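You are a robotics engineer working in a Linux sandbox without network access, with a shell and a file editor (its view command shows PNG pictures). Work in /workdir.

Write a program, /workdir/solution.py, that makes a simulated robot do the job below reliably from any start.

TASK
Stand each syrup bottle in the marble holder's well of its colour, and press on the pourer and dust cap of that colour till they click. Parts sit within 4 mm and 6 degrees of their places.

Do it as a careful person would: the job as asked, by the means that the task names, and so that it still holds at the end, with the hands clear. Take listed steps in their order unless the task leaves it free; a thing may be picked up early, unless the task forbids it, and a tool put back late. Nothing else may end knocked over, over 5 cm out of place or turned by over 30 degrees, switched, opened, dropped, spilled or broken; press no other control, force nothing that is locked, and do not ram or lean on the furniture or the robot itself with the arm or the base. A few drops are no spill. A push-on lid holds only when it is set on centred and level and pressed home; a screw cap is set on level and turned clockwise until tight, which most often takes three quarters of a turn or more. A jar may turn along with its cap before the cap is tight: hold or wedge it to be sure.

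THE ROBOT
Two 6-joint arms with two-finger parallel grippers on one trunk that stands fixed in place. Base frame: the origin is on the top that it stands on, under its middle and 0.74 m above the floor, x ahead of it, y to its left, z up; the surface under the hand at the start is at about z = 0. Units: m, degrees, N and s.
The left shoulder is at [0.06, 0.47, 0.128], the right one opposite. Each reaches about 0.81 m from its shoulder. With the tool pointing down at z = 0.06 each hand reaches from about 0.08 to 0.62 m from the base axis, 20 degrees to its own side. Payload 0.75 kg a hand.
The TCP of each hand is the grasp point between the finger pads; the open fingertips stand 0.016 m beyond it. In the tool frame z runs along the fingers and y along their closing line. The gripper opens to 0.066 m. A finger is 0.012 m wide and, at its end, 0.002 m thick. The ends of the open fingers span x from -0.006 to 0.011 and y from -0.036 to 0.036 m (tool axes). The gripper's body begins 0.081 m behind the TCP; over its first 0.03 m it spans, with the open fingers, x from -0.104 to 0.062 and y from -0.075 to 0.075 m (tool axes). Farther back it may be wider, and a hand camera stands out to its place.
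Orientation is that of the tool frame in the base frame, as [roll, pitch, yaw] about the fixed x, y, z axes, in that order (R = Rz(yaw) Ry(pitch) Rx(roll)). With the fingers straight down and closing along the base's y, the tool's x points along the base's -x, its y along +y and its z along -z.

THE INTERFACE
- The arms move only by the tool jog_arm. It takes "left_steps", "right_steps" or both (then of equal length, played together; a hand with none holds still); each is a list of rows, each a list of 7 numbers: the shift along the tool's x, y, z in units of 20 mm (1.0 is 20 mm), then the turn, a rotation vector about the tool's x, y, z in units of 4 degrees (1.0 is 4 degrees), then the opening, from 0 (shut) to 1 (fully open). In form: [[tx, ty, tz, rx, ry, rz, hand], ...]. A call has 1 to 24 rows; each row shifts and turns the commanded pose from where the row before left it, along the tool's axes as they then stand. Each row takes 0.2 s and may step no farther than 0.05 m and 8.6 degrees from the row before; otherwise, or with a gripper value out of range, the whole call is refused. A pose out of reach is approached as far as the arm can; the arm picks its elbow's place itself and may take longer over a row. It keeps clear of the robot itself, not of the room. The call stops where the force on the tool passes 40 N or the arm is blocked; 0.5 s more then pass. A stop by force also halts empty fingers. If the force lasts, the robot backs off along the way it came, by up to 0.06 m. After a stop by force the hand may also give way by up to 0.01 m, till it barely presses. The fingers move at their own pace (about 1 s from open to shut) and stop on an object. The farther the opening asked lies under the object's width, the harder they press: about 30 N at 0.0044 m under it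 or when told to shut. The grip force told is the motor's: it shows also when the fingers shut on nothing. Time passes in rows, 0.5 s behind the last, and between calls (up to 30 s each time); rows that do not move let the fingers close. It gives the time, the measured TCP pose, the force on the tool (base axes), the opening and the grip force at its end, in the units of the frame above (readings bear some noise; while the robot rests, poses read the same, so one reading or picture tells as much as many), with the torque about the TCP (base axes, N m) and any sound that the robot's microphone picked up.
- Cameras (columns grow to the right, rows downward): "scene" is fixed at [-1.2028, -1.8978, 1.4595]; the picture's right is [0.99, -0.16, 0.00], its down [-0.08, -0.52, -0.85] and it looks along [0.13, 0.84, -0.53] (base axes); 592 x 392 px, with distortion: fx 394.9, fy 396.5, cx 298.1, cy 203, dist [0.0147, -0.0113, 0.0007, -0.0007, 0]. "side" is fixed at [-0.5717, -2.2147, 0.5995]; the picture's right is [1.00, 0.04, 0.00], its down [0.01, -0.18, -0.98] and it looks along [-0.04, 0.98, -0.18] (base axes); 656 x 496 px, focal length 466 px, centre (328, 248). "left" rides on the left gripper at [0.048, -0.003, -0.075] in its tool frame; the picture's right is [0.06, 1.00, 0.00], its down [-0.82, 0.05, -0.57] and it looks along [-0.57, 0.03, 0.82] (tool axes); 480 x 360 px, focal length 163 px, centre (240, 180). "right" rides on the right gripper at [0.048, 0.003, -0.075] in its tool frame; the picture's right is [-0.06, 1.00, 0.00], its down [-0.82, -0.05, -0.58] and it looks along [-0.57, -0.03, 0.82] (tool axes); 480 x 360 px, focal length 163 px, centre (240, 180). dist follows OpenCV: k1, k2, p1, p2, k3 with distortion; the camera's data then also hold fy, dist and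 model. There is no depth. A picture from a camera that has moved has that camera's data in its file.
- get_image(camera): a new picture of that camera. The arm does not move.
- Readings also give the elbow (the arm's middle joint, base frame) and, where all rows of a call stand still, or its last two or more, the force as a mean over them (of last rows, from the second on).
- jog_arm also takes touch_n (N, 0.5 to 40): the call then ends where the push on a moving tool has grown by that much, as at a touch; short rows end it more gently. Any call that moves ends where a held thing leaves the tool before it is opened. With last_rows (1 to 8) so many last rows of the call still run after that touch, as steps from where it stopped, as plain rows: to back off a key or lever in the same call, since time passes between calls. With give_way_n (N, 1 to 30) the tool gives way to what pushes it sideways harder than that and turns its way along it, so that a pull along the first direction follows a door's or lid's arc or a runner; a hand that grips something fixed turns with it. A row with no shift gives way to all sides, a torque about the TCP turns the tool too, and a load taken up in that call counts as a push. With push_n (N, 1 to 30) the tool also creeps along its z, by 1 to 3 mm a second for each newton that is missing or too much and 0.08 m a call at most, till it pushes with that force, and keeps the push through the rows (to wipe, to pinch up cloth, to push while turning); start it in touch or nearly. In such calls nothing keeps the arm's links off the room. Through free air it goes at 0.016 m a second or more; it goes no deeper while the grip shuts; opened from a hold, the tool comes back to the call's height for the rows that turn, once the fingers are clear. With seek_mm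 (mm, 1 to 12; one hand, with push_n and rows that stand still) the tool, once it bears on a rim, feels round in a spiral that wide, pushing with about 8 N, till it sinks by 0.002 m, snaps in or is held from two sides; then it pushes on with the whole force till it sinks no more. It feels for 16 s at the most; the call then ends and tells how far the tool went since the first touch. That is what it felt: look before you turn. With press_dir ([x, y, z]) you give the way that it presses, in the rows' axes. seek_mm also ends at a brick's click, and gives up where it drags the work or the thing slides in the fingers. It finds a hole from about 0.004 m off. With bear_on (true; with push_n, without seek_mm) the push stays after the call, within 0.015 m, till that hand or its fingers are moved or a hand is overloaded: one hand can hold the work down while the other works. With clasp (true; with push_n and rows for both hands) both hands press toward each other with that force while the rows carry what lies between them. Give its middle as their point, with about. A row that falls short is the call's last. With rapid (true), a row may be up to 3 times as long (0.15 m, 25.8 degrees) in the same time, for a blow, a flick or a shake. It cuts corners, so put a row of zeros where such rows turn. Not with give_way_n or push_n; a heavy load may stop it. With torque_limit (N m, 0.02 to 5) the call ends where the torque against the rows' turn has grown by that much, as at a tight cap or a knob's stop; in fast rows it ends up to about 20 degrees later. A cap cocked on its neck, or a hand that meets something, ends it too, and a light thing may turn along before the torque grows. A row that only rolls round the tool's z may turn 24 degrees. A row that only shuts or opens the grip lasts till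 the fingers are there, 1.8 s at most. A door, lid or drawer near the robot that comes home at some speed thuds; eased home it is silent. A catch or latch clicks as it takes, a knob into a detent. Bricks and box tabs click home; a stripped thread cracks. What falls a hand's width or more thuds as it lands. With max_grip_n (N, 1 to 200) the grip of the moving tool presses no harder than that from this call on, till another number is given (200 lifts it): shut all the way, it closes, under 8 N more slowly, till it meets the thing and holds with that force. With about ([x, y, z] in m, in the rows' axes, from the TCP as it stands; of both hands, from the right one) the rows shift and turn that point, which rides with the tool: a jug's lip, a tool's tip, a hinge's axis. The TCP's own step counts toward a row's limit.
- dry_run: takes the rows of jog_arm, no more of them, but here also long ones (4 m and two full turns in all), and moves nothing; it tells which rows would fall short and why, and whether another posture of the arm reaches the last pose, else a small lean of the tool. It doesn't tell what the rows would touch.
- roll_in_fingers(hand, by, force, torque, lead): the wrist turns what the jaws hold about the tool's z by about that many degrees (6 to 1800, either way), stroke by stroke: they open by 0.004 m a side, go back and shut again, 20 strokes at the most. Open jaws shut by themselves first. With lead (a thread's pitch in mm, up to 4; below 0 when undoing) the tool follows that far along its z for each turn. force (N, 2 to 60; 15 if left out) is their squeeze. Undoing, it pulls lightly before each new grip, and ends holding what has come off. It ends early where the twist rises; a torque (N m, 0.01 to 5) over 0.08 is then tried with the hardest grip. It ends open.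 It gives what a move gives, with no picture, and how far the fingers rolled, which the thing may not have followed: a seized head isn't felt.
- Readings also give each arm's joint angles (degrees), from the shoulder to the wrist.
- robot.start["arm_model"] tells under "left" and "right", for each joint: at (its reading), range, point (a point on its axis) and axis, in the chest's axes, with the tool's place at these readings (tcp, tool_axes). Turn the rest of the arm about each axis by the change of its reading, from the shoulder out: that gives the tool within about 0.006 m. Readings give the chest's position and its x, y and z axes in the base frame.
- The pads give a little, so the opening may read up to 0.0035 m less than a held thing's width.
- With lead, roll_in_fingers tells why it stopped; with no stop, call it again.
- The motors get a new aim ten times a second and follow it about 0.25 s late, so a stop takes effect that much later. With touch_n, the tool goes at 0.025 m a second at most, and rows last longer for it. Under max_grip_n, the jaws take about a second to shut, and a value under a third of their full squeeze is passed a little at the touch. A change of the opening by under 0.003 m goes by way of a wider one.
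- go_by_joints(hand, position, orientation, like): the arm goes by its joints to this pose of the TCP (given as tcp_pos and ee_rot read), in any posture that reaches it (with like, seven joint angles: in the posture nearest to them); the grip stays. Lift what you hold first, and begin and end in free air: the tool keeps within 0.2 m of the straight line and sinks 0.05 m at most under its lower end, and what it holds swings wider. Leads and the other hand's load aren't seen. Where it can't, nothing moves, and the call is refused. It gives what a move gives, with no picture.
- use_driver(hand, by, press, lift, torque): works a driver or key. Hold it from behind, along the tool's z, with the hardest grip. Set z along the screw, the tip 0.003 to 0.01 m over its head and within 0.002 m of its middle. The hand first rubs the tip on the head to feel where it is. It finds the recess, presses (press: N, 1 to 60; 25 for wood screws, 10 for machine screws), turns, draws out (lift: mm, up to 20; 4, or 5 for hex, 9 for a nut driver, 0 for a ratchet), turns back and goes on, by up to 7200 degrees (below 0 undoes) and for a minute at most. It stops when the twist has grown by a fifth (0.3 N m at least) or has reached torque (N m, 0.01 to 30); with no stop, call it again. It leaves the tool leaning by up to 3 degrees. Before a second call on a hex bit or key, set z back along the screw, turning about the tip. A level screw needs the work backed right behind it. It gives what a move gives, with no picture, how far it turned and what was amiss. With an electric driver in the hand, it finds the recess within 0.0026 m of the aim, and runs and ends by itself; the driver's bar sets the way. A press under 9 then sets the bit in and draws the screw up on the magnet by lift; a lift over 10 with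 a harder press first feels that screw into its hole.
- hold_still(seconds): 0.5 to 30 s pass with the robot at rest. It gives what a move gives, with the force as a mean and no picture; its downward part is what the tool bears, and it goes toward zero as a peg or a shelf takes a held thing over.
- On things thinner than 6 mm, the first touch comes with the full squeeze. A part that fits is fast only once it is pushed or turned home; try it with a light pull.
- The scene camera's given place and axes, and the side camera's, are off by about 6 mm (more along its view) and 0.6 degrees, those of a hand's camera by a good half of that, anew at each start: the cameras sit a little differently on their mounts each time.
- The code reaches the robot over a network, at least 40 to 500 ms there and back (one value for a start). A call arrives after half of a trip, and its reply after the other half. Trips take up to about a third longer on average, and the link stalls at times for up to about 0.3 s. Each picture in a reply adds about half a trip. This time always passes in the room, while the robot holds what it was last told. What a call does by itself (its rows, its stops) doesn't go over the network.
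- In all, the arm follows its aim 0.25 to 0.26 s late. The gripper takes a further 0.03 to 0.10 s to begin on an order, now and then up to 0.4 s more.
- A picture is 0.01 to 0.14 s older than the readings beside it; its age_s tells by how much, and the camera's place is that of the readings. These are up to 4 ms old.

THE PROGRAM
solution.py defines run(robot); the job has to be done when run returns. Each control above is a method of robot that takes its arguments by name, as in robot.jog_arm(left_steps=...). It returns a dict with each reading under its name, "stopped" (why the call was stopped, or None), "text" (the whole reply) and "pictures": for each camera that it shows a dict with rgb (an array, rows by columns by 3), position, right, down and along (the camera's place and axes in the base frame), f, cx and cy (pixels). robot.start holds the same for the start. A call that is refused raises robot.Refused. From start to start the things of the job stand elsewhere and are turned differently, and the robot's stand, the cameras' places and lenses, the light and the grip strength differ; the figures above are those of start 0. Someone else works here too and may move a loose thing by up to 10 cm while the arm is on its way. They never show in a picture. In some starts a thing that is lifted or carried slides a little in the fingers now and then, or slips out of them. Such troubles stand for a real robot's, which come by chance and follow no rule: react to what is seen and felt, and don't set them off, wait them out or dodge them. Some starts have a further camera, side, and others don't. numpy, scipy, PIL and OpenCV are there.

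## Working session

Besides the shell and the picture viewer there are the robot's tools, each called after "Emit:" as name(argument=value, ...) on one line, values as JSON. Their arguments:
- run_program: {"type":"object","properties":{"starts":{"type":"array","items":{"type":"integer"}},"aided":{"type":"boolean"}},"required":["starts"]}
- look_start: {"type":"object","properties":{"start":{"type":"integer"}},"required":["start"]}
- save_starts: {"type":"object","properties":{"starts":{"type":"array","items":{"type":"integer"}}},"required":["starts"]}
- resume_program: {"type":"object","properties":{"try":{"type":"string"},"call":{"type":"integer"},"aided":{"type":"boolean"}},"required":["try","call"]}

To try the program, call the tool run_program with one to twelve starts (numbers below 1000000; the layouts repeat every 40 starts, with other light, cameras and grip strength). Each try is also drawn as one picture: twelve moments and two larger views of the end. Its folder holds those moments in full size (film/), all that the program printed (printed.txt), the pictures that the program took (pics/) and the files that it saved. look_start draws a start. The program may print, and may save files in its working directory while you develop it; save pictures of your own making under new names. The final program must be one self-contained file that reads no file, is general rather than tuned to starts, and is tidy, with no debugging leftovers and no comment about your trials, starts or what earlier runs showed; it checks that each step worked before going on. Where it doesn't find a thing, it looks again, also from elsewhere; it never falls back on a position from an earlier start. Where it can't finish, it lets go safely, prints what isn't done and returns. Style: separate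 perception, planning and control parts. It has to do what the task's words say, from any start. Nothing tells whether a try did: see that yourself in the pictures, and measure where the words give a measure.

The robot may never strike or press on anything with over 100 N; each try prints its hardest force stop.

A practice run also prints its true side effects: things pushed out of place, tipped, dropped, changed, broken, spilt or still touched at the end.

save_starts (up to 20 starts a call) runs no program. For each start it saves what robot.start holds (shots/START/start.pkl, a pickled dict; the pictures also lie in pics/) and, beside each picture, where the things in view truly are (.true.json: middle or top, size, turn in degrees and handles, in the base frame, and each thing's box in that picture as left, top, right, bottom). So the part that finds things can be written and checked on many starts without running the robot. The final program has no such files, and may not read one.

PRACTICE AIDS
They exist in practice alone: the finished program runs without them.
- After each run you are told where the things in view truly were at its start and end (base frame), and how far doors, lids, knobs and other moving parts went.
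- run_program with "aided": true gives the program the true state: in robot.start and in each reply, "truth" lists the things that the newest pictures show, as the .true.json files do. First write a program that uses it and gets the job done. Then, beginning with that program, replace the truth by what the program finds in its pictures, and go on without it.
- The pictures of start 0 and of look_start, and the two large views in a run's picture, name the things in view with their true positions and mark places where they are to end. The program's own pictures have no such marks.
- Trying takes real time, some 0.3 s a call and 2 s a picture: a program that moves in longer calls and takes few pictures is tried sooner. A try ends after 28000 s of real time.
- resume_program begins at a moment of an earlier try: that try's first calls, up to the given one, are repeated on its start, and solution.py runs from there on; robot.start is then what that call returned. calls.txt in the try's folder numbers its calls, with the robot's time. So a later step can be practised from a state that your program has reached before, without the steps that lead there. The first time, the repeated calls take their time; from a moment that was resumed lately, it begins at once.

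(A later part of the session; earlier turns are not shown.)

```bash
cd /workdir; mkdir -p dev; cat > dev/layouts.py <<'E'
import json,glob,pickle,numpy as np
import cv2
def truth(s):
    T={}
    for f in glob.glob(f'shots/{s}/pics/*.true.json'):
        for t in json.load(open(f))['things']: T[t['name']]=t
    return T
if __name__=='__main__':
  for s in range(40):
    T=truth(s); d=pickle.load(open(f'shots/{s}/start.pkl','rb'))
    print('==',s,d['left_tcp_pos'],d['right_tcp_pos'],list(d['pictures']), d['pictures']['left']['f'],d['pictures']['right']['f'])
    if s<6:
      for n,t in T.items(): print('  ',n,t['centre'],t['size'],t['yaw'],t['tilt'])
    else: print('  ',sorted(T))
E
python3 dev/layouts.py
```

```text
== 0 [0.3139, 0.162, 0.2231] [0.312, -0.1668, 0.2743] ['scene', 'right', 'left', 'side'] 163.1 163.1
   marble bottle holder [0.299, 0.029, 0.021] [0.32, 0.1, 0.042] -91.0 0
   blood orange syrup bottle [0.426, 0.234, 0.063] [0.048, 0.048, 0.125] -146.0 0
   lemon syrup bottle [0.413, 0.145, 0.063] [0.048, 0.048, 0.125] 68.0 0
   mint syrup bottle [0.426, 0.404, 0.063] [0.048, 0.048, 0.125] 124.0 0
   blackcurrant syrup bottle [0.248, 0.28, 0.063] [0.048, 0.048, 0.125] 36.0 0
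   red pourer [0.183, -0.377, 0.031] [0.027, 0.027, 0.062] 19.0 0
   red dust cap [0.288, -0.294, 0.04] [0.016, 0.016, 0.027] 90.0 0
   yellow pourer [0.285, -0.465, 0.031] [0.027, 0.027, 0.062] 133.0 0
   yellow dust cap [0.343, -0.327, 0.04] [0.016, 0.016, 0.027] 35.0 0
   green pourer [0.148, 0.029, 0.031] [0.027, 0.027, 0.062] -144.0 0
   green dust cap [0.332, -0.243, 0.04] [0.016, 0.016, 0.027] -87.0 0
   purple pourer [0.202, 0.036, 0.031] [0.027, 0.027, 0.062] 22.0 0
   purple dust cap [0.323, -0.187, 0.04] [0.016, 0.016, 0.027] 11.0 0
   pourer stand [0.318, -0.265, 0.013] [0.235, 0.12, 0.026] -90.0 0
   syrup leaflet [0.592, 0.041, 0.133] [0.42, 0.193, 0.265] -89.0 0
== 1 [0.2873, 0.0128, 0.2217] [0.3563, -0.4286, 0.3078] ['scene', 'right', 'left', 'side'] 163.1 163.1
   marble bottle holder [0.314, 0.033, 0.021] [0.32, 0.1, 0.042] -85.0 0
   blood orange syrup bottle [0.335, 0.254, 0.063] [0.048, 0.048, 0.125] 56.0 0
   lemon syrup bottle [0.132, 0.09, 0.063] [0.048, 0.048, 0.125] -8.0 0
   mint syrup bottle [0.234, 0.251, 0.063] [0.048, 0.048, 0.125] -94.0 0
   blackcurrant syrup bottle [0.14, 0.264, 0.063] [0.048, 0.048, 0.125] 136.0 0
   red pourer [0.439, 0.117, 0.031] [0.027, 0.027, 0.062] 42.0 0
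   red dust cap [0.285, -0.318, 0.04] [0.016, 0.016, 0.027] 88.0 0
   yellow pourer [0.078, -0.058, 0.031] [0.027, 0.027, 0.062] 82.0 0
   yellow dust cap [0.361, -0.185, 0.04] [0.016, 0.016, 0.027] 9.0 0
   green pourer [0.171, -0.279, 0.031] [0.027, 0.027, 0.062] 167.0 0
   green dust cap [0.287, -0.26, 0.04] [0.016, 0.016, 0.027] 88.0 0
   purple pourer [0.444, -0.236, 0.031] [0.027, 0.027, 0.062] -5.0 0
   purple dust cap [0.275, -0.348, 0.04] [0.016, 0.016, 0.027] 146.0 0
   pourer stand [0.316, -0.29, 0.013] [0.235, 0.12, 0.026] -92.0 0
   syrup leaflet [0.6, 0.118, 0.133] [0.42, 0.193, 0.265] -92.0 0
== 2 [0.3495, 0.0477, 0.2225] [0.3948, -0.4687, 0.2187] ['scene', 'right', 'left', 'side'] 163.1 163.1
   marble bottle holder [0.199, 0.108, 0.021] [0.32, 0.1, 0.042] -110.0 0
   blood orange syrup bottle [0.42, 0.403, 0.063] [0.048, 0.048, 0.125] 163.0 0
   lemon syrup bottle [0.402, 0.131, 0.063] [0.048, 0.048, 0.125] -97.0 0
   mint syrup bottle [0.178, 0.396, 0.063] [0.048, 0.048, 0.125] -163.0 0
   blackcurrant syrup bottle [0.357, 0.262, 0.063] [0.048, 0.048, 0.125] -46.0 0
   red dust cap [0.277, -0.206, 0.04] [0.016, 0.016, 0.027] -73.0 0
   yellow pourer [0.401, -0.313, 0.031] [0.027, 0.027, 0.062] -10.0 0
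   yellow dust cap [0.311, -0.321, 0.04] [0.016, 0.016, 0.027] 93.0 0
   green dust cap [0.277, -0.283, 0.04] [0.016, 0.016, 0.027] 54.0 0
   purple pourer [0.446, -0.375, 0.031] [0.027, 0.027, 0.062] -93.0 0
   syrup leaflet [0.555, 0.112, 0.133] [0.42, 0.193, 0.265] -91.0 0
   pourer stand [0.268, -0.215, 0.013] [0.235, 0.12, 0.026] -90.0 0
== 3 [0.3405, 0.0917, 0.2427] [0.3074, -0.1732, 0.2751] ['scene', 'right', 'left', 'side'] 163.1 163.1
   marble bottle holder [0.289, 0.063, 0.021] [0.32, 0.1, 0.042] -91.0 0
   blood orange syrup bottle [0.273, 0.464, 0.063] [0.048, 0.048, 0.125] -33.0 0
   lemon syrup bottle [0.132, 0.156, 0.063] [0.048, 0.048, 0.125] 116.0 0
   mint syrup bottle [0.487, 0.33, 0.063] [0.048, 0.048, 0.125] 144.0 0
   blackcurrant syrup bottle [0.24, 0.333, 0.063] [0.048, 0.048, 0.125] -9.0 0
   red pourer [0.361, -0.483, 0.031] [0.027, 0.027, 0.062] -69.0 0
   red dust cap [0.289, -0.301, 0.04] [0.016, 0.016, 0.027] 90.0 0
   yellow pourer [0.133, -0.205, 0.031] [0.027, 0.027, 0.062] -130.0 0
   yellow dust cap [0.327, -0.264, 0.04] [0.016, 0.016, 0.027] 22.0 0
   green pourer [0.411, 0.026, 0.031] [0.027, 0.027, 0.062] 173.0 0
   green dust cap [0.294, -0.177, 0.04] [0.016, 0.016, 0.027] 120.0 0
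   purple pourer [0.499, -0.383, 0.031] [0.027, 0.027, 0.062] 107.0 0
   purple dust cap [0.289, -0.359, 0.04] [0.016, 0.016, 0.027] 90.0 0
   pourer stand [0.319, -0.272, 0.013] [0.235, 0.12, 0.026] -90.0 0
   syrup leaflet [0.578, -0.085, 0.133] [0.42, 0.193, 0.265] -92.0 0
== 4 [0.32, 0.2699, 0.283] [0.3487, -0.0416, 0.2221] ['scene', 'right', 'left', 'side'] 163.1 163.1
   marble bottle holder [0.147, 0.257, 0.021] [0.32, 0.1, 0.042] 176.0 0
   blood orange syrup bottle [0.363, 0.491, 0.063] [0.048, 0.048, 0.125] 100.0 0
   lemon syrup bottle [0.285, 0.451, 0.063] [0.048, 0.048, 0.125] 130.0 0
   mint syrup bottle [0.371, 0.335, 0.063] [0.048, 0.048, 0.125] 12.0 0
   blackcurrant syrup bottle [0.371, 0.198, 0.063] [0.048, 0.048, 0.125] -1.0 0
   red pourer [0.29, 0.072, 0.031] [0.027, 0.027, 0.062] -31.0 0
   yellow pourer [0.226, 0.1, 0.031] [0.027, 0.027, 0.062] -44.0 0
   yellow dust cap [0.262, -0.073, 0.04] [0.016, 0.016, 0.027] -121.0 0
   green pourer [0.36, 0.009, 0.031] [0.027, 0.027, 0.062] -164.0 0
   green dust cap [0.239, -0.176, 0.04] [0.016, 0.016, 0.027] 4.0 0
   purple pourer [0.212, 0.046, 0.031] [0.027, 0.027, 0.062] 169.0 0
   pourer stand [0.25, -0.181, 0.013] [0.235, 0.12, 0.026] -118.0 0
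   syrup leaflet [0.583, 0.053, 0.133] [0.42, 0.193, 0.265] -83.0 0
== 5 [0.338, 0.099, 0.2214] [0.322, -0.1418, 0.2223] ['scene', 'right', 'left', 'side'] 163.1 163.1
   marble bottle holder [0.265, 0.036, 0.021] [0.32, 0.1, 0.042] -78.0 0
   blood orange syrup bottle [0.346, 0.298, 0.063] [0.048, 0.048, 0.125] -136.0 0
   lemon syrup bottle [0.571, 0.365, 0.063] [0.048, 0.048, 0.125] -36.0 0
   mint syrup bottle [0.276, 0.468, 0.063] [0.048, 0.048, 0.125] 179.0 0
   blackcurrant syrup bottle [0.186, 0.341, 0.063] [0.048, 0.048, 0.125] 168.0 0
   red pourer [0.385, 0.053, 0.031] [0.027, 0.027, 0.062] -60.0 0
   red dust cap [0.284, -0.278, 0.04] [0.016, 0.016, 0.027] -166.0 0
   yellow pourer [0.443, -0.233, 0.031] [0.027, 0.027, 0.062] -149.0 0
   yellow dust cap [0.321, -0.244, 0.04] [0.016, 0.016, 0.027] -36.0 0
   green pourer [0.386, -0.068, 0.031] [0.027, 0.027, 0.062] -132.0 0
   green dust cap [0.359, -0.334, 0.04] [0.016, 0.016, 0.027] 86.0 0
   purple pourer [0.214, -0.239, 0.031] [0.027, 0.027, 0.062] 61.0 0
   purple dust cap [0.304, -0.336, 0.04] [0.016, 0.016, 0.027] -107.0 0
   pourer stand [0.318, -0.265, 0.013] [0.235, 0.12, 0.026] -90.0 0
   syrup leaflet [0.575, 0.026, 0.133] [0.42, 0.193, 0.265] -98.0 0
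== 6 [0.3005, 0.187, 0.2977] [0.3963, -0.4713, 0.2922] ['scene', 'right', 'left', 'side'] 163.1 163.1
   ['blackcurrant syrup bottle', 'blood orange syrup bottle', 'green pourer', 'lemon syrup bottle', 'marble bottle holder', 'mint syrup bottle', 'pourer stand', 'red pourer', 'syrup leaflet', 'yellow pourer']
== 7 [0.342, 0.0833, 0.2217] [0.3027, -0.1821, 0.2613] ['scene', 'right', 'left', 'side'] 163.1 163.1
   ['blackcurrant syrup bottle', 'blood orange syrup bottle', 'green dust cap', 'green pourer', 'lemon syrup bottle', 'marble bottle holder', 'mint syrup bottle', 'pourer stand', 'purple dust cap', 'purple pourer', 'red dust cap', 'red pourer', 'syrup leaflet', 'yellow dust cap', 'yellow pourer']
== 8 [0.3231, 0.1443, 0.2604] [0.3955, -0.4685, 0.2544] ['scene', 'right', 'left', 'side'] 163.1 163.1
   ['blackcurrant syrup bottle', 'blood orange syrup bottle', 'green dust cap', 'green pourer', 'lemon syrup bottle', 'marble bottle holder', 'mint syrup bottle', 'pourer stand', 'purple dust cap', 'purple pourer', 'red dust cap', 'red pourer', 'syrup leaflet', 'yellow dust cap', 'yellow pourer']
== 9 [0.3966, 0.4716, 0.3025] [0.37, -0.4448, 0.3093] ['scene', 'right', 'left', 'side'] 163.1 163.1
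   ['blackcurrant syrup bottle', 'blood orange syrup bottle', 'green dust cap', 'green pourer', 'lemon syrup bottle', 'marble bottle holder', 'mint syrup bottle', 'pourer stand', 'purple dust cap', 'red dust cap', 'red pourer', 'syrup leaflet', 'yellow dust cap', 'yellow pourer']
== 10 [0.3296, 0.127, 0.2222] [0.2681, -0.109, 0.2809] ['scene', 'right', 'left', 'side'] 163.1 163.1
   ['blackcurrant syrup bottle', 'blood orange syrup bottle', 'green dust cap', 'green pourer', 'lemon syrup bottle', 'marble bottle holder', 'mint syrup bottle', 'pourer stand', 'purple dust cap', 'purple pourer', 'red dust cap', 'red pourer', 'syrup leaflet', 'yellow dust cap', 'yellow pourer']
== 11 [0.2787, 0.0779, 0.2711] [0.3598, -0.2112, 0.2245] ['scene', 'right', 'left', 'side'] 163.1 163.1
   ['blackcurrant syrup bottle', 'blood orange syrup bottle', 'green dust cap', 'green pourer', 'lemon syrup bottle', 'marble bottle holder', 'mint syrup bottle', 'pourer stand', 'purple pourer', 'red dust cap', 'red pourer', 'syrup leaflet', 'yellow dust cap', 'yellow pourer']
== 12 [0.3195, 0.1502, 0.2239] [0.3186, -0.1513, 0.2239] ['scene', 'right', 'left', 'side'] 163.1 163.1
   ['blackcurrant syrup bottle', 'blood orange syrup bottle', 'green dust cap', 'green pourer', 'lemon syrup bottle', 'marble bottle holder', 'mint syrup bottle', 'pourer stand', 'purple dust cap', 'purple pourer', 'red dust cap', 'red pourer', 'syrup leaflet', 'yellow dust cap', 'yellow pourer']
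== 13 [0.288, -0.0022, 0.2217] [0.295, -0.297, 0.2901] ['scene', 'right', 'left', 'side'] 163.1 163.1
   ['blackcurrant syrup bottle', 'blood orange syrup bottle', 'green dust cap', 'green pourer', 'lemon syrup bottle', 'marble bottle holder', 'mint syrup bottle', 'pourer stand', 'purple dust cap', 'purple pourer', 'red dust cap', 'red pourer', 'syrup leaflet', 'yellow dust cap']
== 14 [0.2864, 0.3061, 0.3486] [0.3943, -0.4691, 0.2022] ['scene', 'right', 'left', 'side'] 163.1 163.1
   ['blackcurrant syrup bottle', 'blood orange syrup bottle', 'green dust cap', 'green pourer', 'lemon syrup bottle', 'marble bottle holder', 'mint syrup bottle', 'pourer stand', 'syrup leaflet', 'yellow dust cap', 'yellow pourer']
== 15 [0.3944, 0.4685, 0.2021] [0.2849, -0.3066, 0.3298] ['scene', 'right', 'left', 'side'] 163.1 163.1
   ['blackcurrant syrup bottle', 'blood orange syrup bottle', 'green dust cap', 'lemon syrup bottle', 'marble bottle holder', 'mint syrup bottle', 'pourer stand', 'purple dust cap', 'purple pourer', 'red dust cap', 'red pourer', 'yellow dust cap', 'yellow pourer']
== 16 [0.2873, 0.015, 0.2225] [0.3242, -0.2644, 0.2842] ['scene', 'right', 'left', 'side'] 163.1 163.1
   ['blackcurrant syrup bottle', 'blood orange syrup bottle', 'green dust cap', 'green pourer', 'lemon syrup bottle', 'marble bottle holder', 'mint syrup bottle', 'pourer stand', 'purple dust cap', 'purple pourer', 'red dust cap', 'red pourer', 'syrup leaflet', 'yellow dust cap', 'yellow pourer']
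== 17 [0.287, 0.0166, 0.2222] [0.388, -0.3416, 0.2255] ['scene', 'right', 'left', 'side'] 163.1 163.1
   ['blackcurrant syrup bottle', 'blood orange syrup bottle', 'green dust cap', 'green pourer', 'lemon syrup bottle', 'marble bottle holder', 'mint syrup bottle', 'pourer stand', 'purple dust cap', 'purple pourer', 'red dust cap', 'red pourer', 'syrup leaflet', 'yellow dust cap', 'yellow pourer']
== 18 [0.3499, 0.0423, 0.2214] [0.3019, -0.2905, 0.3452] ['scene', 'right', 'left', 'side'] 163.1 163.1
   ['blackcurrant syrup bottle', 'blood orange syrup bottle', 'green dust cap', 'green pourer', 'lemon syrup bottle', 'marble bottle holder', 'mint syrup bottle', 'pourer stand', 'purple dust cap', 'purple pourer', 'red dust cap', 'red pourer', 'syrup leaflet', 'yellow dust cap', 'yellow pourer']
== 19 [0.3366, 0.1057, 0.2233] [0.3944, -0.4699, 0.2158] ['scene', 'right', 'left', 'side'] 163.1 163.1
   ['blackcurrant syrup bottle', 'blood orange syrup bottle', 'green pourer', 'lemon syrup bottle', 'marble bottle holder', 'mint syrup bottle', 'pourer stand', 'red pourer', 'syrup leaflet', 'yellow pourer']
== 20 [0.2866, 0.0248, 0.2223] [0.4019, -0.3513, 0.2249] ['scene', 'right', 'left', 'side'] 163.1 163.1
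   ['blackcurrant syrup bottle', 'blood orange syrup bottle', 'green dust cap', 'green pourer', 'lemon syrup bottle', 'marble bottle holder', 'mint syrup bottle', 'pourer stand', 'purple dust cap', 'purple pourer', 'red dust cap', 'red pourer', 'syrup leaflet', 'yellow dust cap', 'yellow pourer']
== 21 [0.345, 0.0719, 0.2232] [0.2955, -0.2967, 0.2888] ['scene', 'right', 'left', 'side'] 163.1 163.1
   ['blackcurrant syrup bottle', 'blood orange syrup bottle', 'green dust cap', 'green pourer', 'lemon syrup bottle', 'marble bottle holder', 'mint syrup bottle', 'pourer stand', 'purple dust cap', 'purple pourer', 'red dust cap', 'red pourer', 'syrup leaflet', 'yellow dust cap', 'yellow pourer']
== 22 [0.3304, 0.1236, 0.2223] [0.3168, -0.1553, 0.2234] ['scene', 'right', 'left', 'side'] 163.1 163.1
   ['blackcurrant syrup bottle', 'blood orange syrup bottle', 'green dust cap', 'green pourer', 'lemon syrup bottle', 'marble bottle holder', 'mint syrup bottle', 'pourer stand', 'purple dust cap', 'purple pourer', 'red dust cap', 'red pourer', 'syrup leaflet', 'yellow dust cap', 'yellow pourer']
== 23 [0.3501, 0.0379, 0.2222] [0.2971, -0.3291, 0.32] ['scene', 'right', 'left', 'side'] 163.1 163.1
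   ['blackcurrant syrup bottle', 'blood orange syrup bottle', 'green dust cap', 'green pourer', 'lemon syrup bottle', 'marble bottle holder', 'mint syrup bottle', 'pourer stand', 'purple dust cap', 'purple pourer', 'red dust cap', 'red pourer', 'syrup leaflet', 'yellow dust cap', 'yellow pourer']
== 24 [0.3945, 0.4699, 0.2018] [0.3098, -0.3726, 0.3216] ['scene', 'right', 'left', 'side'] 163.1 163.1
   ['blackcurrant syrup bottle', 'blood orange syrup bottle', 'green dust cap', 'green pourer', 'lemon syrup bottle', 'marble bottle holder', 'mint syrup bottle', 'pourer stand', 'purple dust cap', 'purple pourer', 'red dust cap', 'red pourer', 'syrup leaflet', 'yellow dust cap', 'yellow pourer']
== 25 [0.3504, 0.0374, 0.2216] [0.3696, -0.3687, 0.252] ['scene', 'right', 'left', 'side'] 163.1 163.1
   ['blackcurrant syrup bottle', 'blood orange syrup bottle', 'green pourer', 'lemon syrup bottle', 'marble bottle holder', 'mint syrup bottle', 'pourer stand', 'purple pourer', 'red dust cap', 'red pourer', 'syrup leaflet', 'yellow pourer']
== 26 [0.2876, -0.0032, 0.222] [0.3236, -0.3376, 0.3188] ['scene', 'right', 'left', 'side'] 163.1 163.1
   ['blackcurrant syrup bottle', 'blood orange syrup bottle', 'green dust cap', 'green pourer', 'lemon syrup bottle', 'marble bottle holder', 'mint syrup bottle', 'pourer stand', 'purple dust cap', 'purple pourer', 'red dust cap', 'red pourer', 'syrup leaflet', 'yellow dust cap', 'yellow pourer']
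== 27 [0.3989, 0.5997, 0.2105] [0.3405, -0.3168, 0.2452] ['scene', 'right', 'left', 'side'] 163.1 163.1
   ['blackcurrant syrup bottle', 'blood orange syrup bottle', 'green dust cap', 'green pourer', 'lemon syrup bottle', 'marble bottle holder', 'mint syrup bottle', 'pourer stand', 'purple dust cap', 'purple pourer', 'red pourer', 'yellow dust cap', 'yellow pourer']
== 28 [0.2949, 0.298, 0.3102] [0.3952, -0.4702, 0.2022] ['scene', 'right', 'left', 'side'] 163.1 163.1
   ['blackcurrant syrup bottle', 'blood orange syrup bottle', 'green pourer', 'lemon syrup bottle', 'marble bottle holder', 'mint syrup bottle', 'purple pourer', 'red pourer', 'syrup leaflet', 'yellow pourer']
== 29 [0.343, 0.0816, 0.2215] [0.4182, -0.3254, 0.2238] ['scene', 'right', 'left', 'side'] 163.1 163.1
   ['blackcurrant syrup bottle', 'blood orange syrup bottle', 'green dust cap', 'green pourer', 'lemon syrup bottle', 'marble bottle holder', 'mint syrup bottle', 'pourer stand', 'purple dust cap', 'purple pourer', 'red dust cap', 'red pourer', 'syrup leaflet', 'yellow dust cap', 'yellow pourer']
== 30 [0.3482, 0.0542, 0.2216] [0.3354, -0.2483, 0.2245] ['scene', 'right', 'left', 'side'] 163.1 163.1
   ['blackcurrant syrup bottle', 'blood orange syrup bottle', 'green dust cap', 'green pourer', 'lemon syrup bottle', 'marble bottle holder', 'mint syrup bottle', 'pourer stand', 'purple dust cap', 'purple pourer', 'red dust cap', 'red pourer', 'syrup leaflet', 'yellow dust cap', 'yellow pourer']
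== 31 [0.2866, 0.0363, 0.2556] [0.368, -0.3402, 0.2259] ['scene', 'right', 'left', 'side'] 163.1 163.1
   ['blackcurrant syrup bottle', 'blood orange syrup bottle', 'green dust cap', 'green pourer', 'lemon syrup bottle', 'marble bottle holder', 'mint syrup bottle', 'pourer stand', 'purple dust cap', 'purple pourer', 'red dust cap', 'red pourer', 'syrup leaflet', 'yellow dust cap', 'yellow pourer']
== 32 [0.3376, 0.1047, 0.263] [0.3005, -0.1859, 0.2503] ['scene', 'right', 'left', 'side'] 163.1 163.1
   ['blackcurrant syrup bottle', 'blood orange syrup bottle', 'green dust cap', 'green pourer', 'lemon syrup bottle', 'marble bottle holder', 'mint syrup bottle', 'pourer stand', 'purple dust cap', 'purple pourer', 'red dust cap', 'red pourer', 'syrup leaflet', 'yellow dust cap', 'yellow pourer']
== 33 [0.3343, 0.1131, 0.2224] [0.395, -0.472, 0.2184] ['scene', 'right', 'left', 'side'] 163.1 163.1
   ['blackcurrant syrup bottle', 'blood orange syrup bottle', 'green pourer', 'lemon syrup bottle', 'marble bottle holder', 'mint syrup bottle', 'pourer stand', 'purple dust cap', 'purple pourer', 'red dust cap', 'red pourer', 'syrup leaflet', 'yellow dust cap', 'yellow pourer']
== 34 [0.3413, 0.0884, 0.2217] [0.3025, -0.1844, 0.2865] ['scene', 'right', 'left', 'side'] 163.1 163.1
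   ['blackcurrant syrup bottle', 'blood orange syrup bottle', 'green dust cap', 'green pourer', 'lemon syrup bottle', 'marble bottle holder', 'mint syrup bottle', 'pourer stand', 'purple dust cap', 'purple pourer', 'red dust cap', 'red pourer', 'syrup leaflet', 'yellow dust cap', 'yellow pourer']
== 35 [0.3482, 0.0572, 0.2225] [0.3489, -0.2287, 0.2247] ['scene', 'right', 'left', 'side'] 163.1 163.1
   ['blackcurrant syrup bottle', 'blood orange syrup bottle', 'green dust cap', 'green pourer', 'lemon syrup bottle', 'marble bottle holder', 'mint syrup bottle', 'pourer stand', 'purple dust cap', 'purple pourer', 'red dust cap', 'red pourer', 'syrup leaflet', 'yellow pourer']
== 36 [0.3454, 0.0713, 0.2222] [0.2977, -0.1906, 0.2512] ['scene', 'right', 'left', 'side'] 163.1 163.1
   ['blackcurrant syrup bottle', 'blood orange syrup bottle', 'green dust cap', 'green pourer', 'lemon syrup bottle', 'marble bottle holder', 'mint syrup bottle', 'pourer stand', 'purple dust cap', 'purple pourer', 'red dust cap', 'red pourer', 'syrup leaflet', 'yellow dust cap', 'yellow pourer']
== 37 [0.3951, 0.4695, 0.2395] [0.4073, -0.4406, 0.2468] ['scene', 'right', 'left', 'side'] 163.1 163.1
   ['blackcurrant syrup bottle', 'blood orange syrup bottle', 'green dust cap', 'green pourer', 'lemon syrup bottle', 'marble bottle holder', 'mint syrup bottle', 'pourer stand', 'purple dust cap', 'purple pourer', 'red dust cap', 'red pourer', 'yellow dust cap', 'yellow pourer']
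== 38 [0.3957, 0.4685, 0.2584] [0.3541, -0.3926, 0.2657] ['scene', 'right', 'left', 'side'] 163.1 163.1
   ['blackcurrant syrup bottle', 'blood orange syrup bottle', 'green dust cap', 'green pourer', 'lemon syrup bottle', 'marble bottle holder', 'mint syrup bottle', 'pourer stand', 'purple dust cap', 'purple pourer', 'red dust cap', 'red pourer', 'syrup leaflet', 'yellow dust cap', 'yellow pourer']
== 39 [0.3505, 0.0345, 0.221] [0.3459, -0.2809, 0.2551] ['scene', 'right', 'left', 'side'] 163.1 163.1
   ['blackcurrant syrup bottle', 'blood orange syrup bottle', 'green dust cap', 'green pourer', 'lemon syrup bottle', 'marble bottle holder', 'mint syrup bottle', 'pourer stand', 'purple dust cap', 'purple pourer', 'red dust cap', 'red pourer', 'syrup leaflet', 'yellow dust cap']
```

```bash
cd /workdir; python3 -c "
import cv2,numpy as np
a=cv2.imread('shots/0/pics/000_left.png');b=cv2.imread('shots/0/pics/000_right.png')
cv2.imwrite('dev/v.png',cv2.resize(np.vstack([a,b]),None,fx=2.2,fy=2.2,interpolation=cv2.INTER_CUBIC))"
```

```text
(no output)
```

View /workdir/dev/v.png

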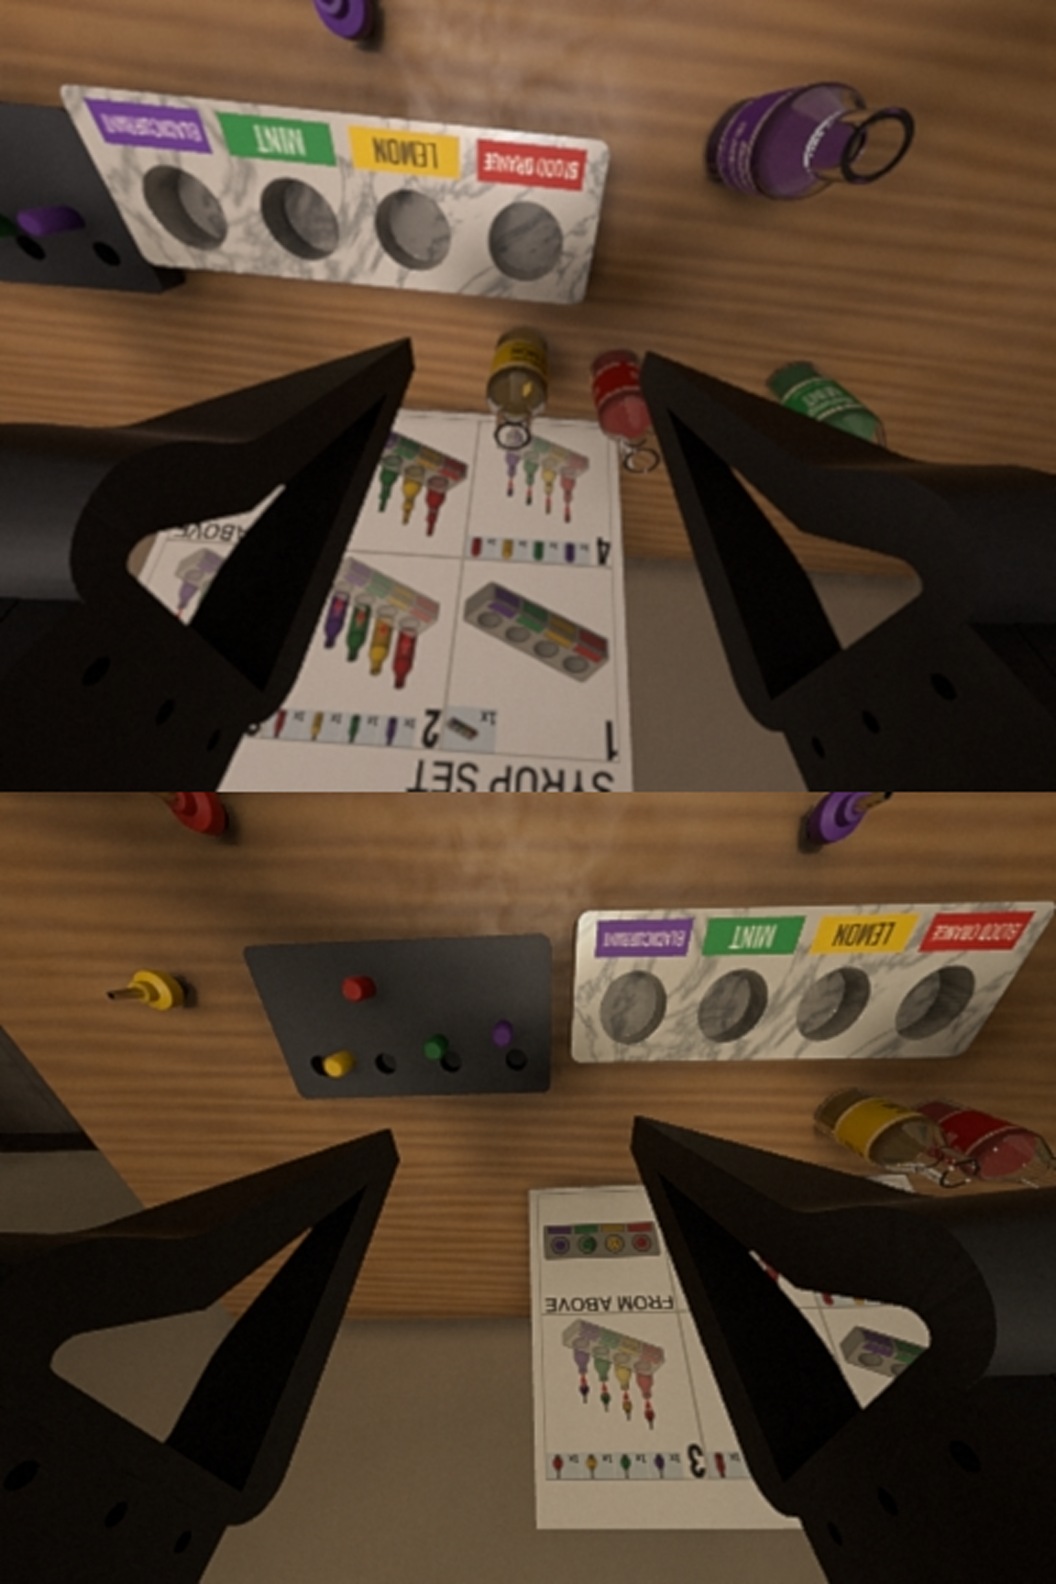

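```bash
cd /workdir; cat > dev/maps.py <<'E'
import sys; sys.path.insert(0,'dev')
from layouts import *
col={'blood':(0,0,255),'red':(0,0,255),'lemon':(0,200,230),'yellow':(0,200,230),'mint':(0,160,0),'green':(0,160,0),'black':(160,0,130),'purple':(160,0,130)}
S=290
def draw(s):
    im=np.full((240,380,3),255,np.uint8)
    P=lambda x,y:(int(190-y*S),int(215-x*S))
    T=truth(s)
    for n,t in T.items():
        c=t['centre'];sz=t['size'];a=np.radians(t['yaw'])
        k=[v for kk,v in col.items() if n.startswith(kk)]
        if k: cv2.circle(im,P(*c[:2]),max(2,int(sz[0]/2*S)),k[0],-1)
        else:
            R=np.array([[np.cos(a),-np.sin(a)],[np.sin(a),np.cos(a)]])
            pts=[P(*(np.array(c[:2])+R@np.array([i*sz[0]/2,j*sz[1]/2]))) for i,j in[(-1,-1),(-1,1),(1,1),(1,-1)]]
            cv2.polylines(im,[np.array(pts)],True,(0,0,0),1)
            cv2.line(im,pts[0],pts[3],(255,0,0),2)
    for y in(.47,-.47): cv2.circle(im,P(.06,y),10,(100,100,100),2)
    cv2.drawMarker(im,P(0,0),(0,0,0),0,8)
    cv2.putText(im,str(s),(5,20),0,.6,(0,0,0),2)
    cv2.rectangle(im,(0,0),(379,239),(180,180,180),1)
    return im
for k in range(2):
    cv2.imwrite(f'dev/maps{k}.png',np.vstack([np.hstack([draw(k*20+r*4+c) for c in range(4)]) for r in range(5)]))
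E
python3 dev/maps.py
```

```text
(no output)
```

View /workdir/dev/maps0.png

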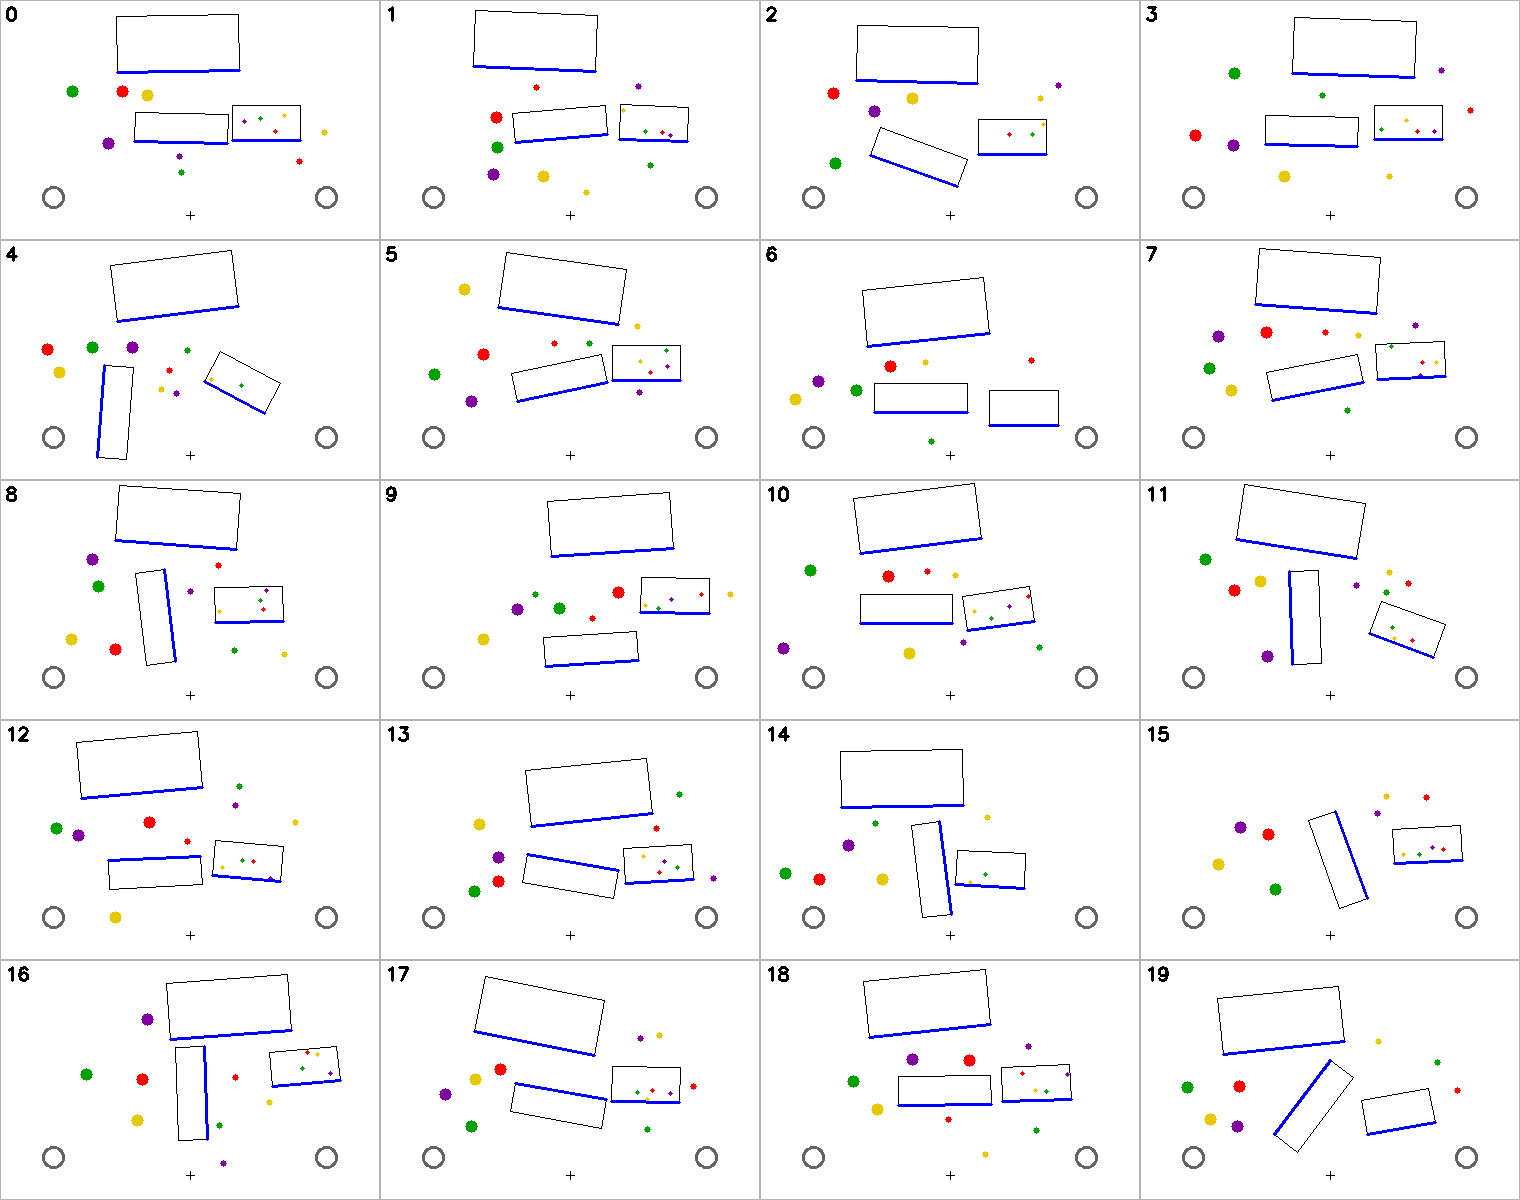

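View /workdir/dev/maps1.png

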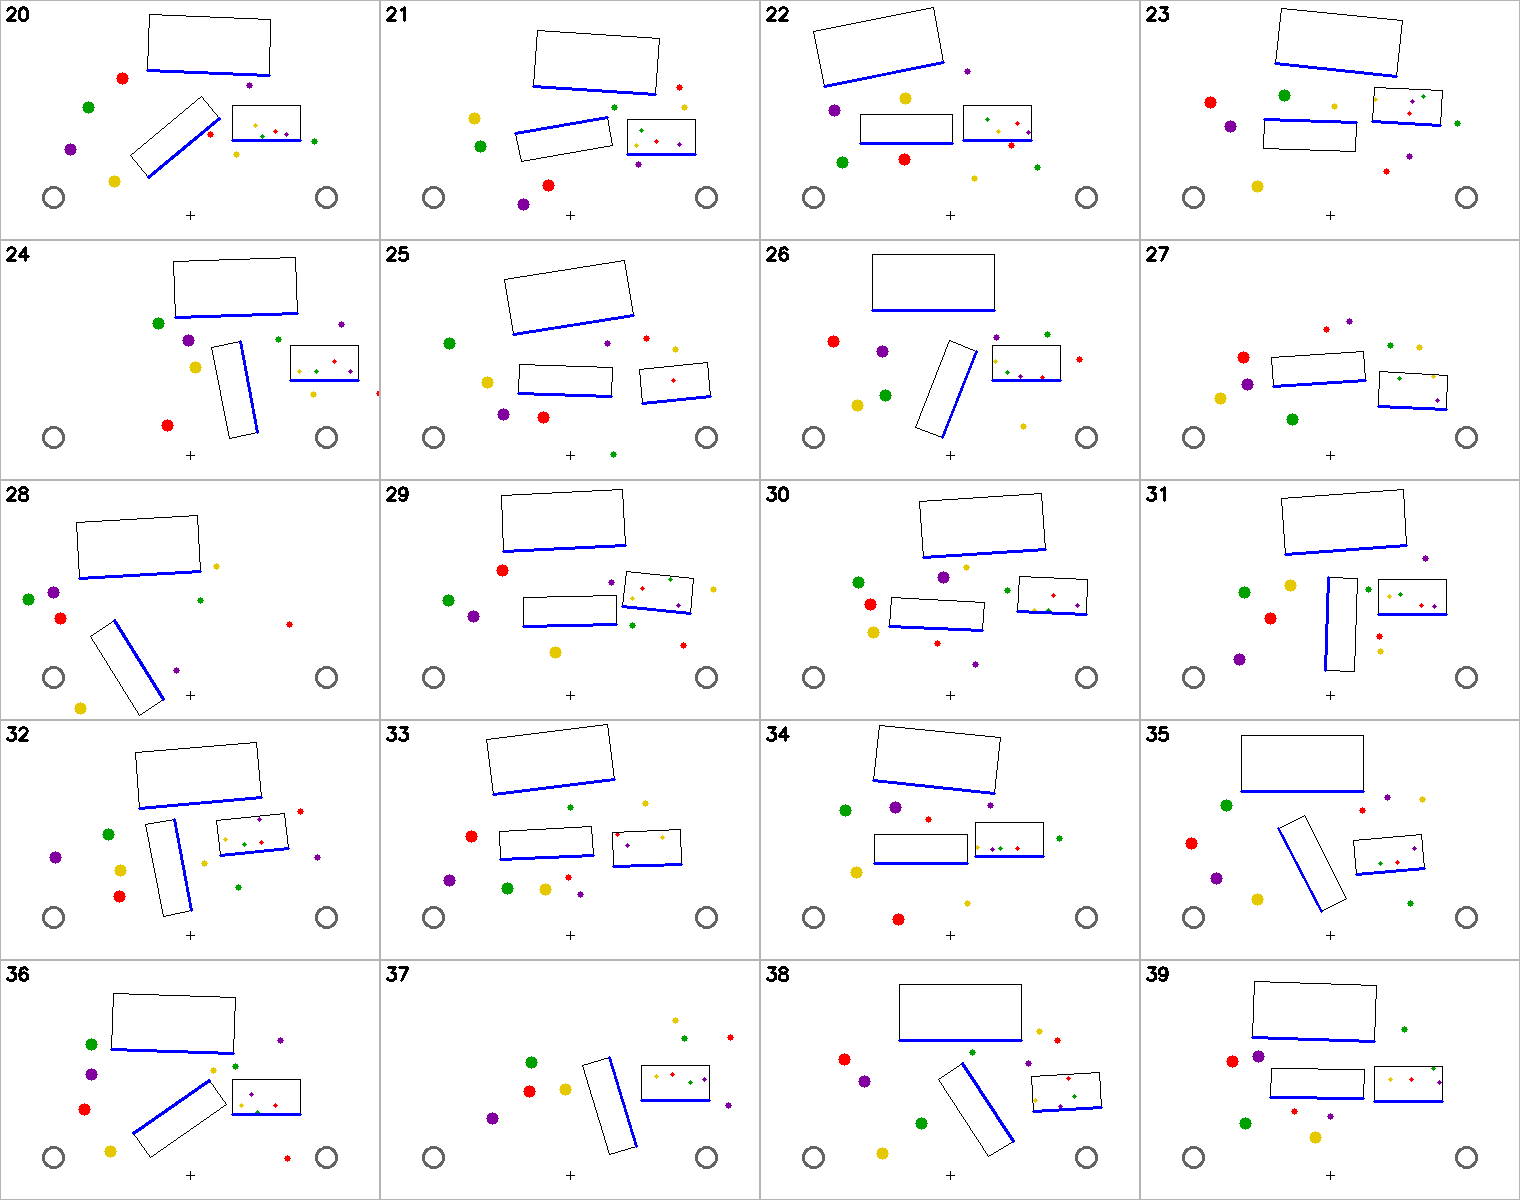

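```bash
cd /workdir; python3 -c "
import cv2,numpy as np
ims=[cv2.imread(f'shots/{s}/pics/000_{c}.png') for s,c in [(1,'left'),(2,'left'),(3,'right'),(4,'left'),(5,'right'),(7,'left'),(11,'right'),(12,'left'),(18,'right'),(22,'left'),(28,'left'),(34,'right')]]
cv2.imwrite('dev/v.png',np.vstack([np.hstack(ims[i*3:i*3+3]) for i in range(4)]))"
cat > solution.py <<'E'
import numpy as np, pickle, time, os, sys
from scipy.spatial.transform import Rotation as Rot
def run(robot):
    print([a for a in dir(robot) if not a.startswith('_')], os.getcwd(), sys.version)
    def show(r,tag):
        print(tag, r['t'], r['left_tcp_pos'], r['left_ee_rot'], r['left_wrist_force'], r['left_grip_width'], r['stopped'], list(r.get('pictures',{})))
    show(robot.start,'start')
    r=robot.jog_arm(left_steps=[[0,0,0,0,0,0,1]]); show(r,'zero'); print(r['text']); print(list(r))
    for i in range(3):
        r=robot.jog_arm(left_steps=[[0,0,0,0,0,0,1]]); show(r,'zero')
    for i in range(2):
        r=robot.jog_arm(left_steps=[[0,0,-1,0,0,0,1]]*2); show(r,'up40')
    for i in range(6):
        r=robot.jog_arm(left_steps=[[0.05,0,0,0,0,0,1]]); show(r,'x1')
    for i in range(6):
        r=robot.jog_arm(left_steps=[[-0.05,0,0,0,0,0,1]]); show(r,'x-1')
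    for i in range(6):
        r=robot.jog_arm(left_steps=[[0,0,0.05,0,0,0,1]]); show(r,'z1')
    for i in range(6):
        r=robot.jog_arm(left_steps=[[0,0,-0.05,0,0,0,1]]); show(r,'z-1')
    r=robot.get_image(camera='left'); show(r,'img'); print(r['text']); print(list(r))
    r=robot.dry_run(left_steps=[[0,-20,0,0,0,0,1]]); print(r['text']); print(list(r))
    r=robot.hold_still(seconds=1); show(r,'hold')
    r=robot.go_by_joints(hand='left',position=[0.3,0.3,0.3],orientation=[180,0,180]); show(r,'gbj'); print(r['text'])
    r=robot.jog_arm(left_steps=[[0,0,0,0,0,0,0]]); show(r,'shut')
    r=robot.get_image(camera='left')
    r=robot.jog_arm(left_steps=[[0,0,0,0,0,0,0.5]]); show(r,'half')
    r=robot.get_image(camera='left')
E
```

```text
(no output)
```

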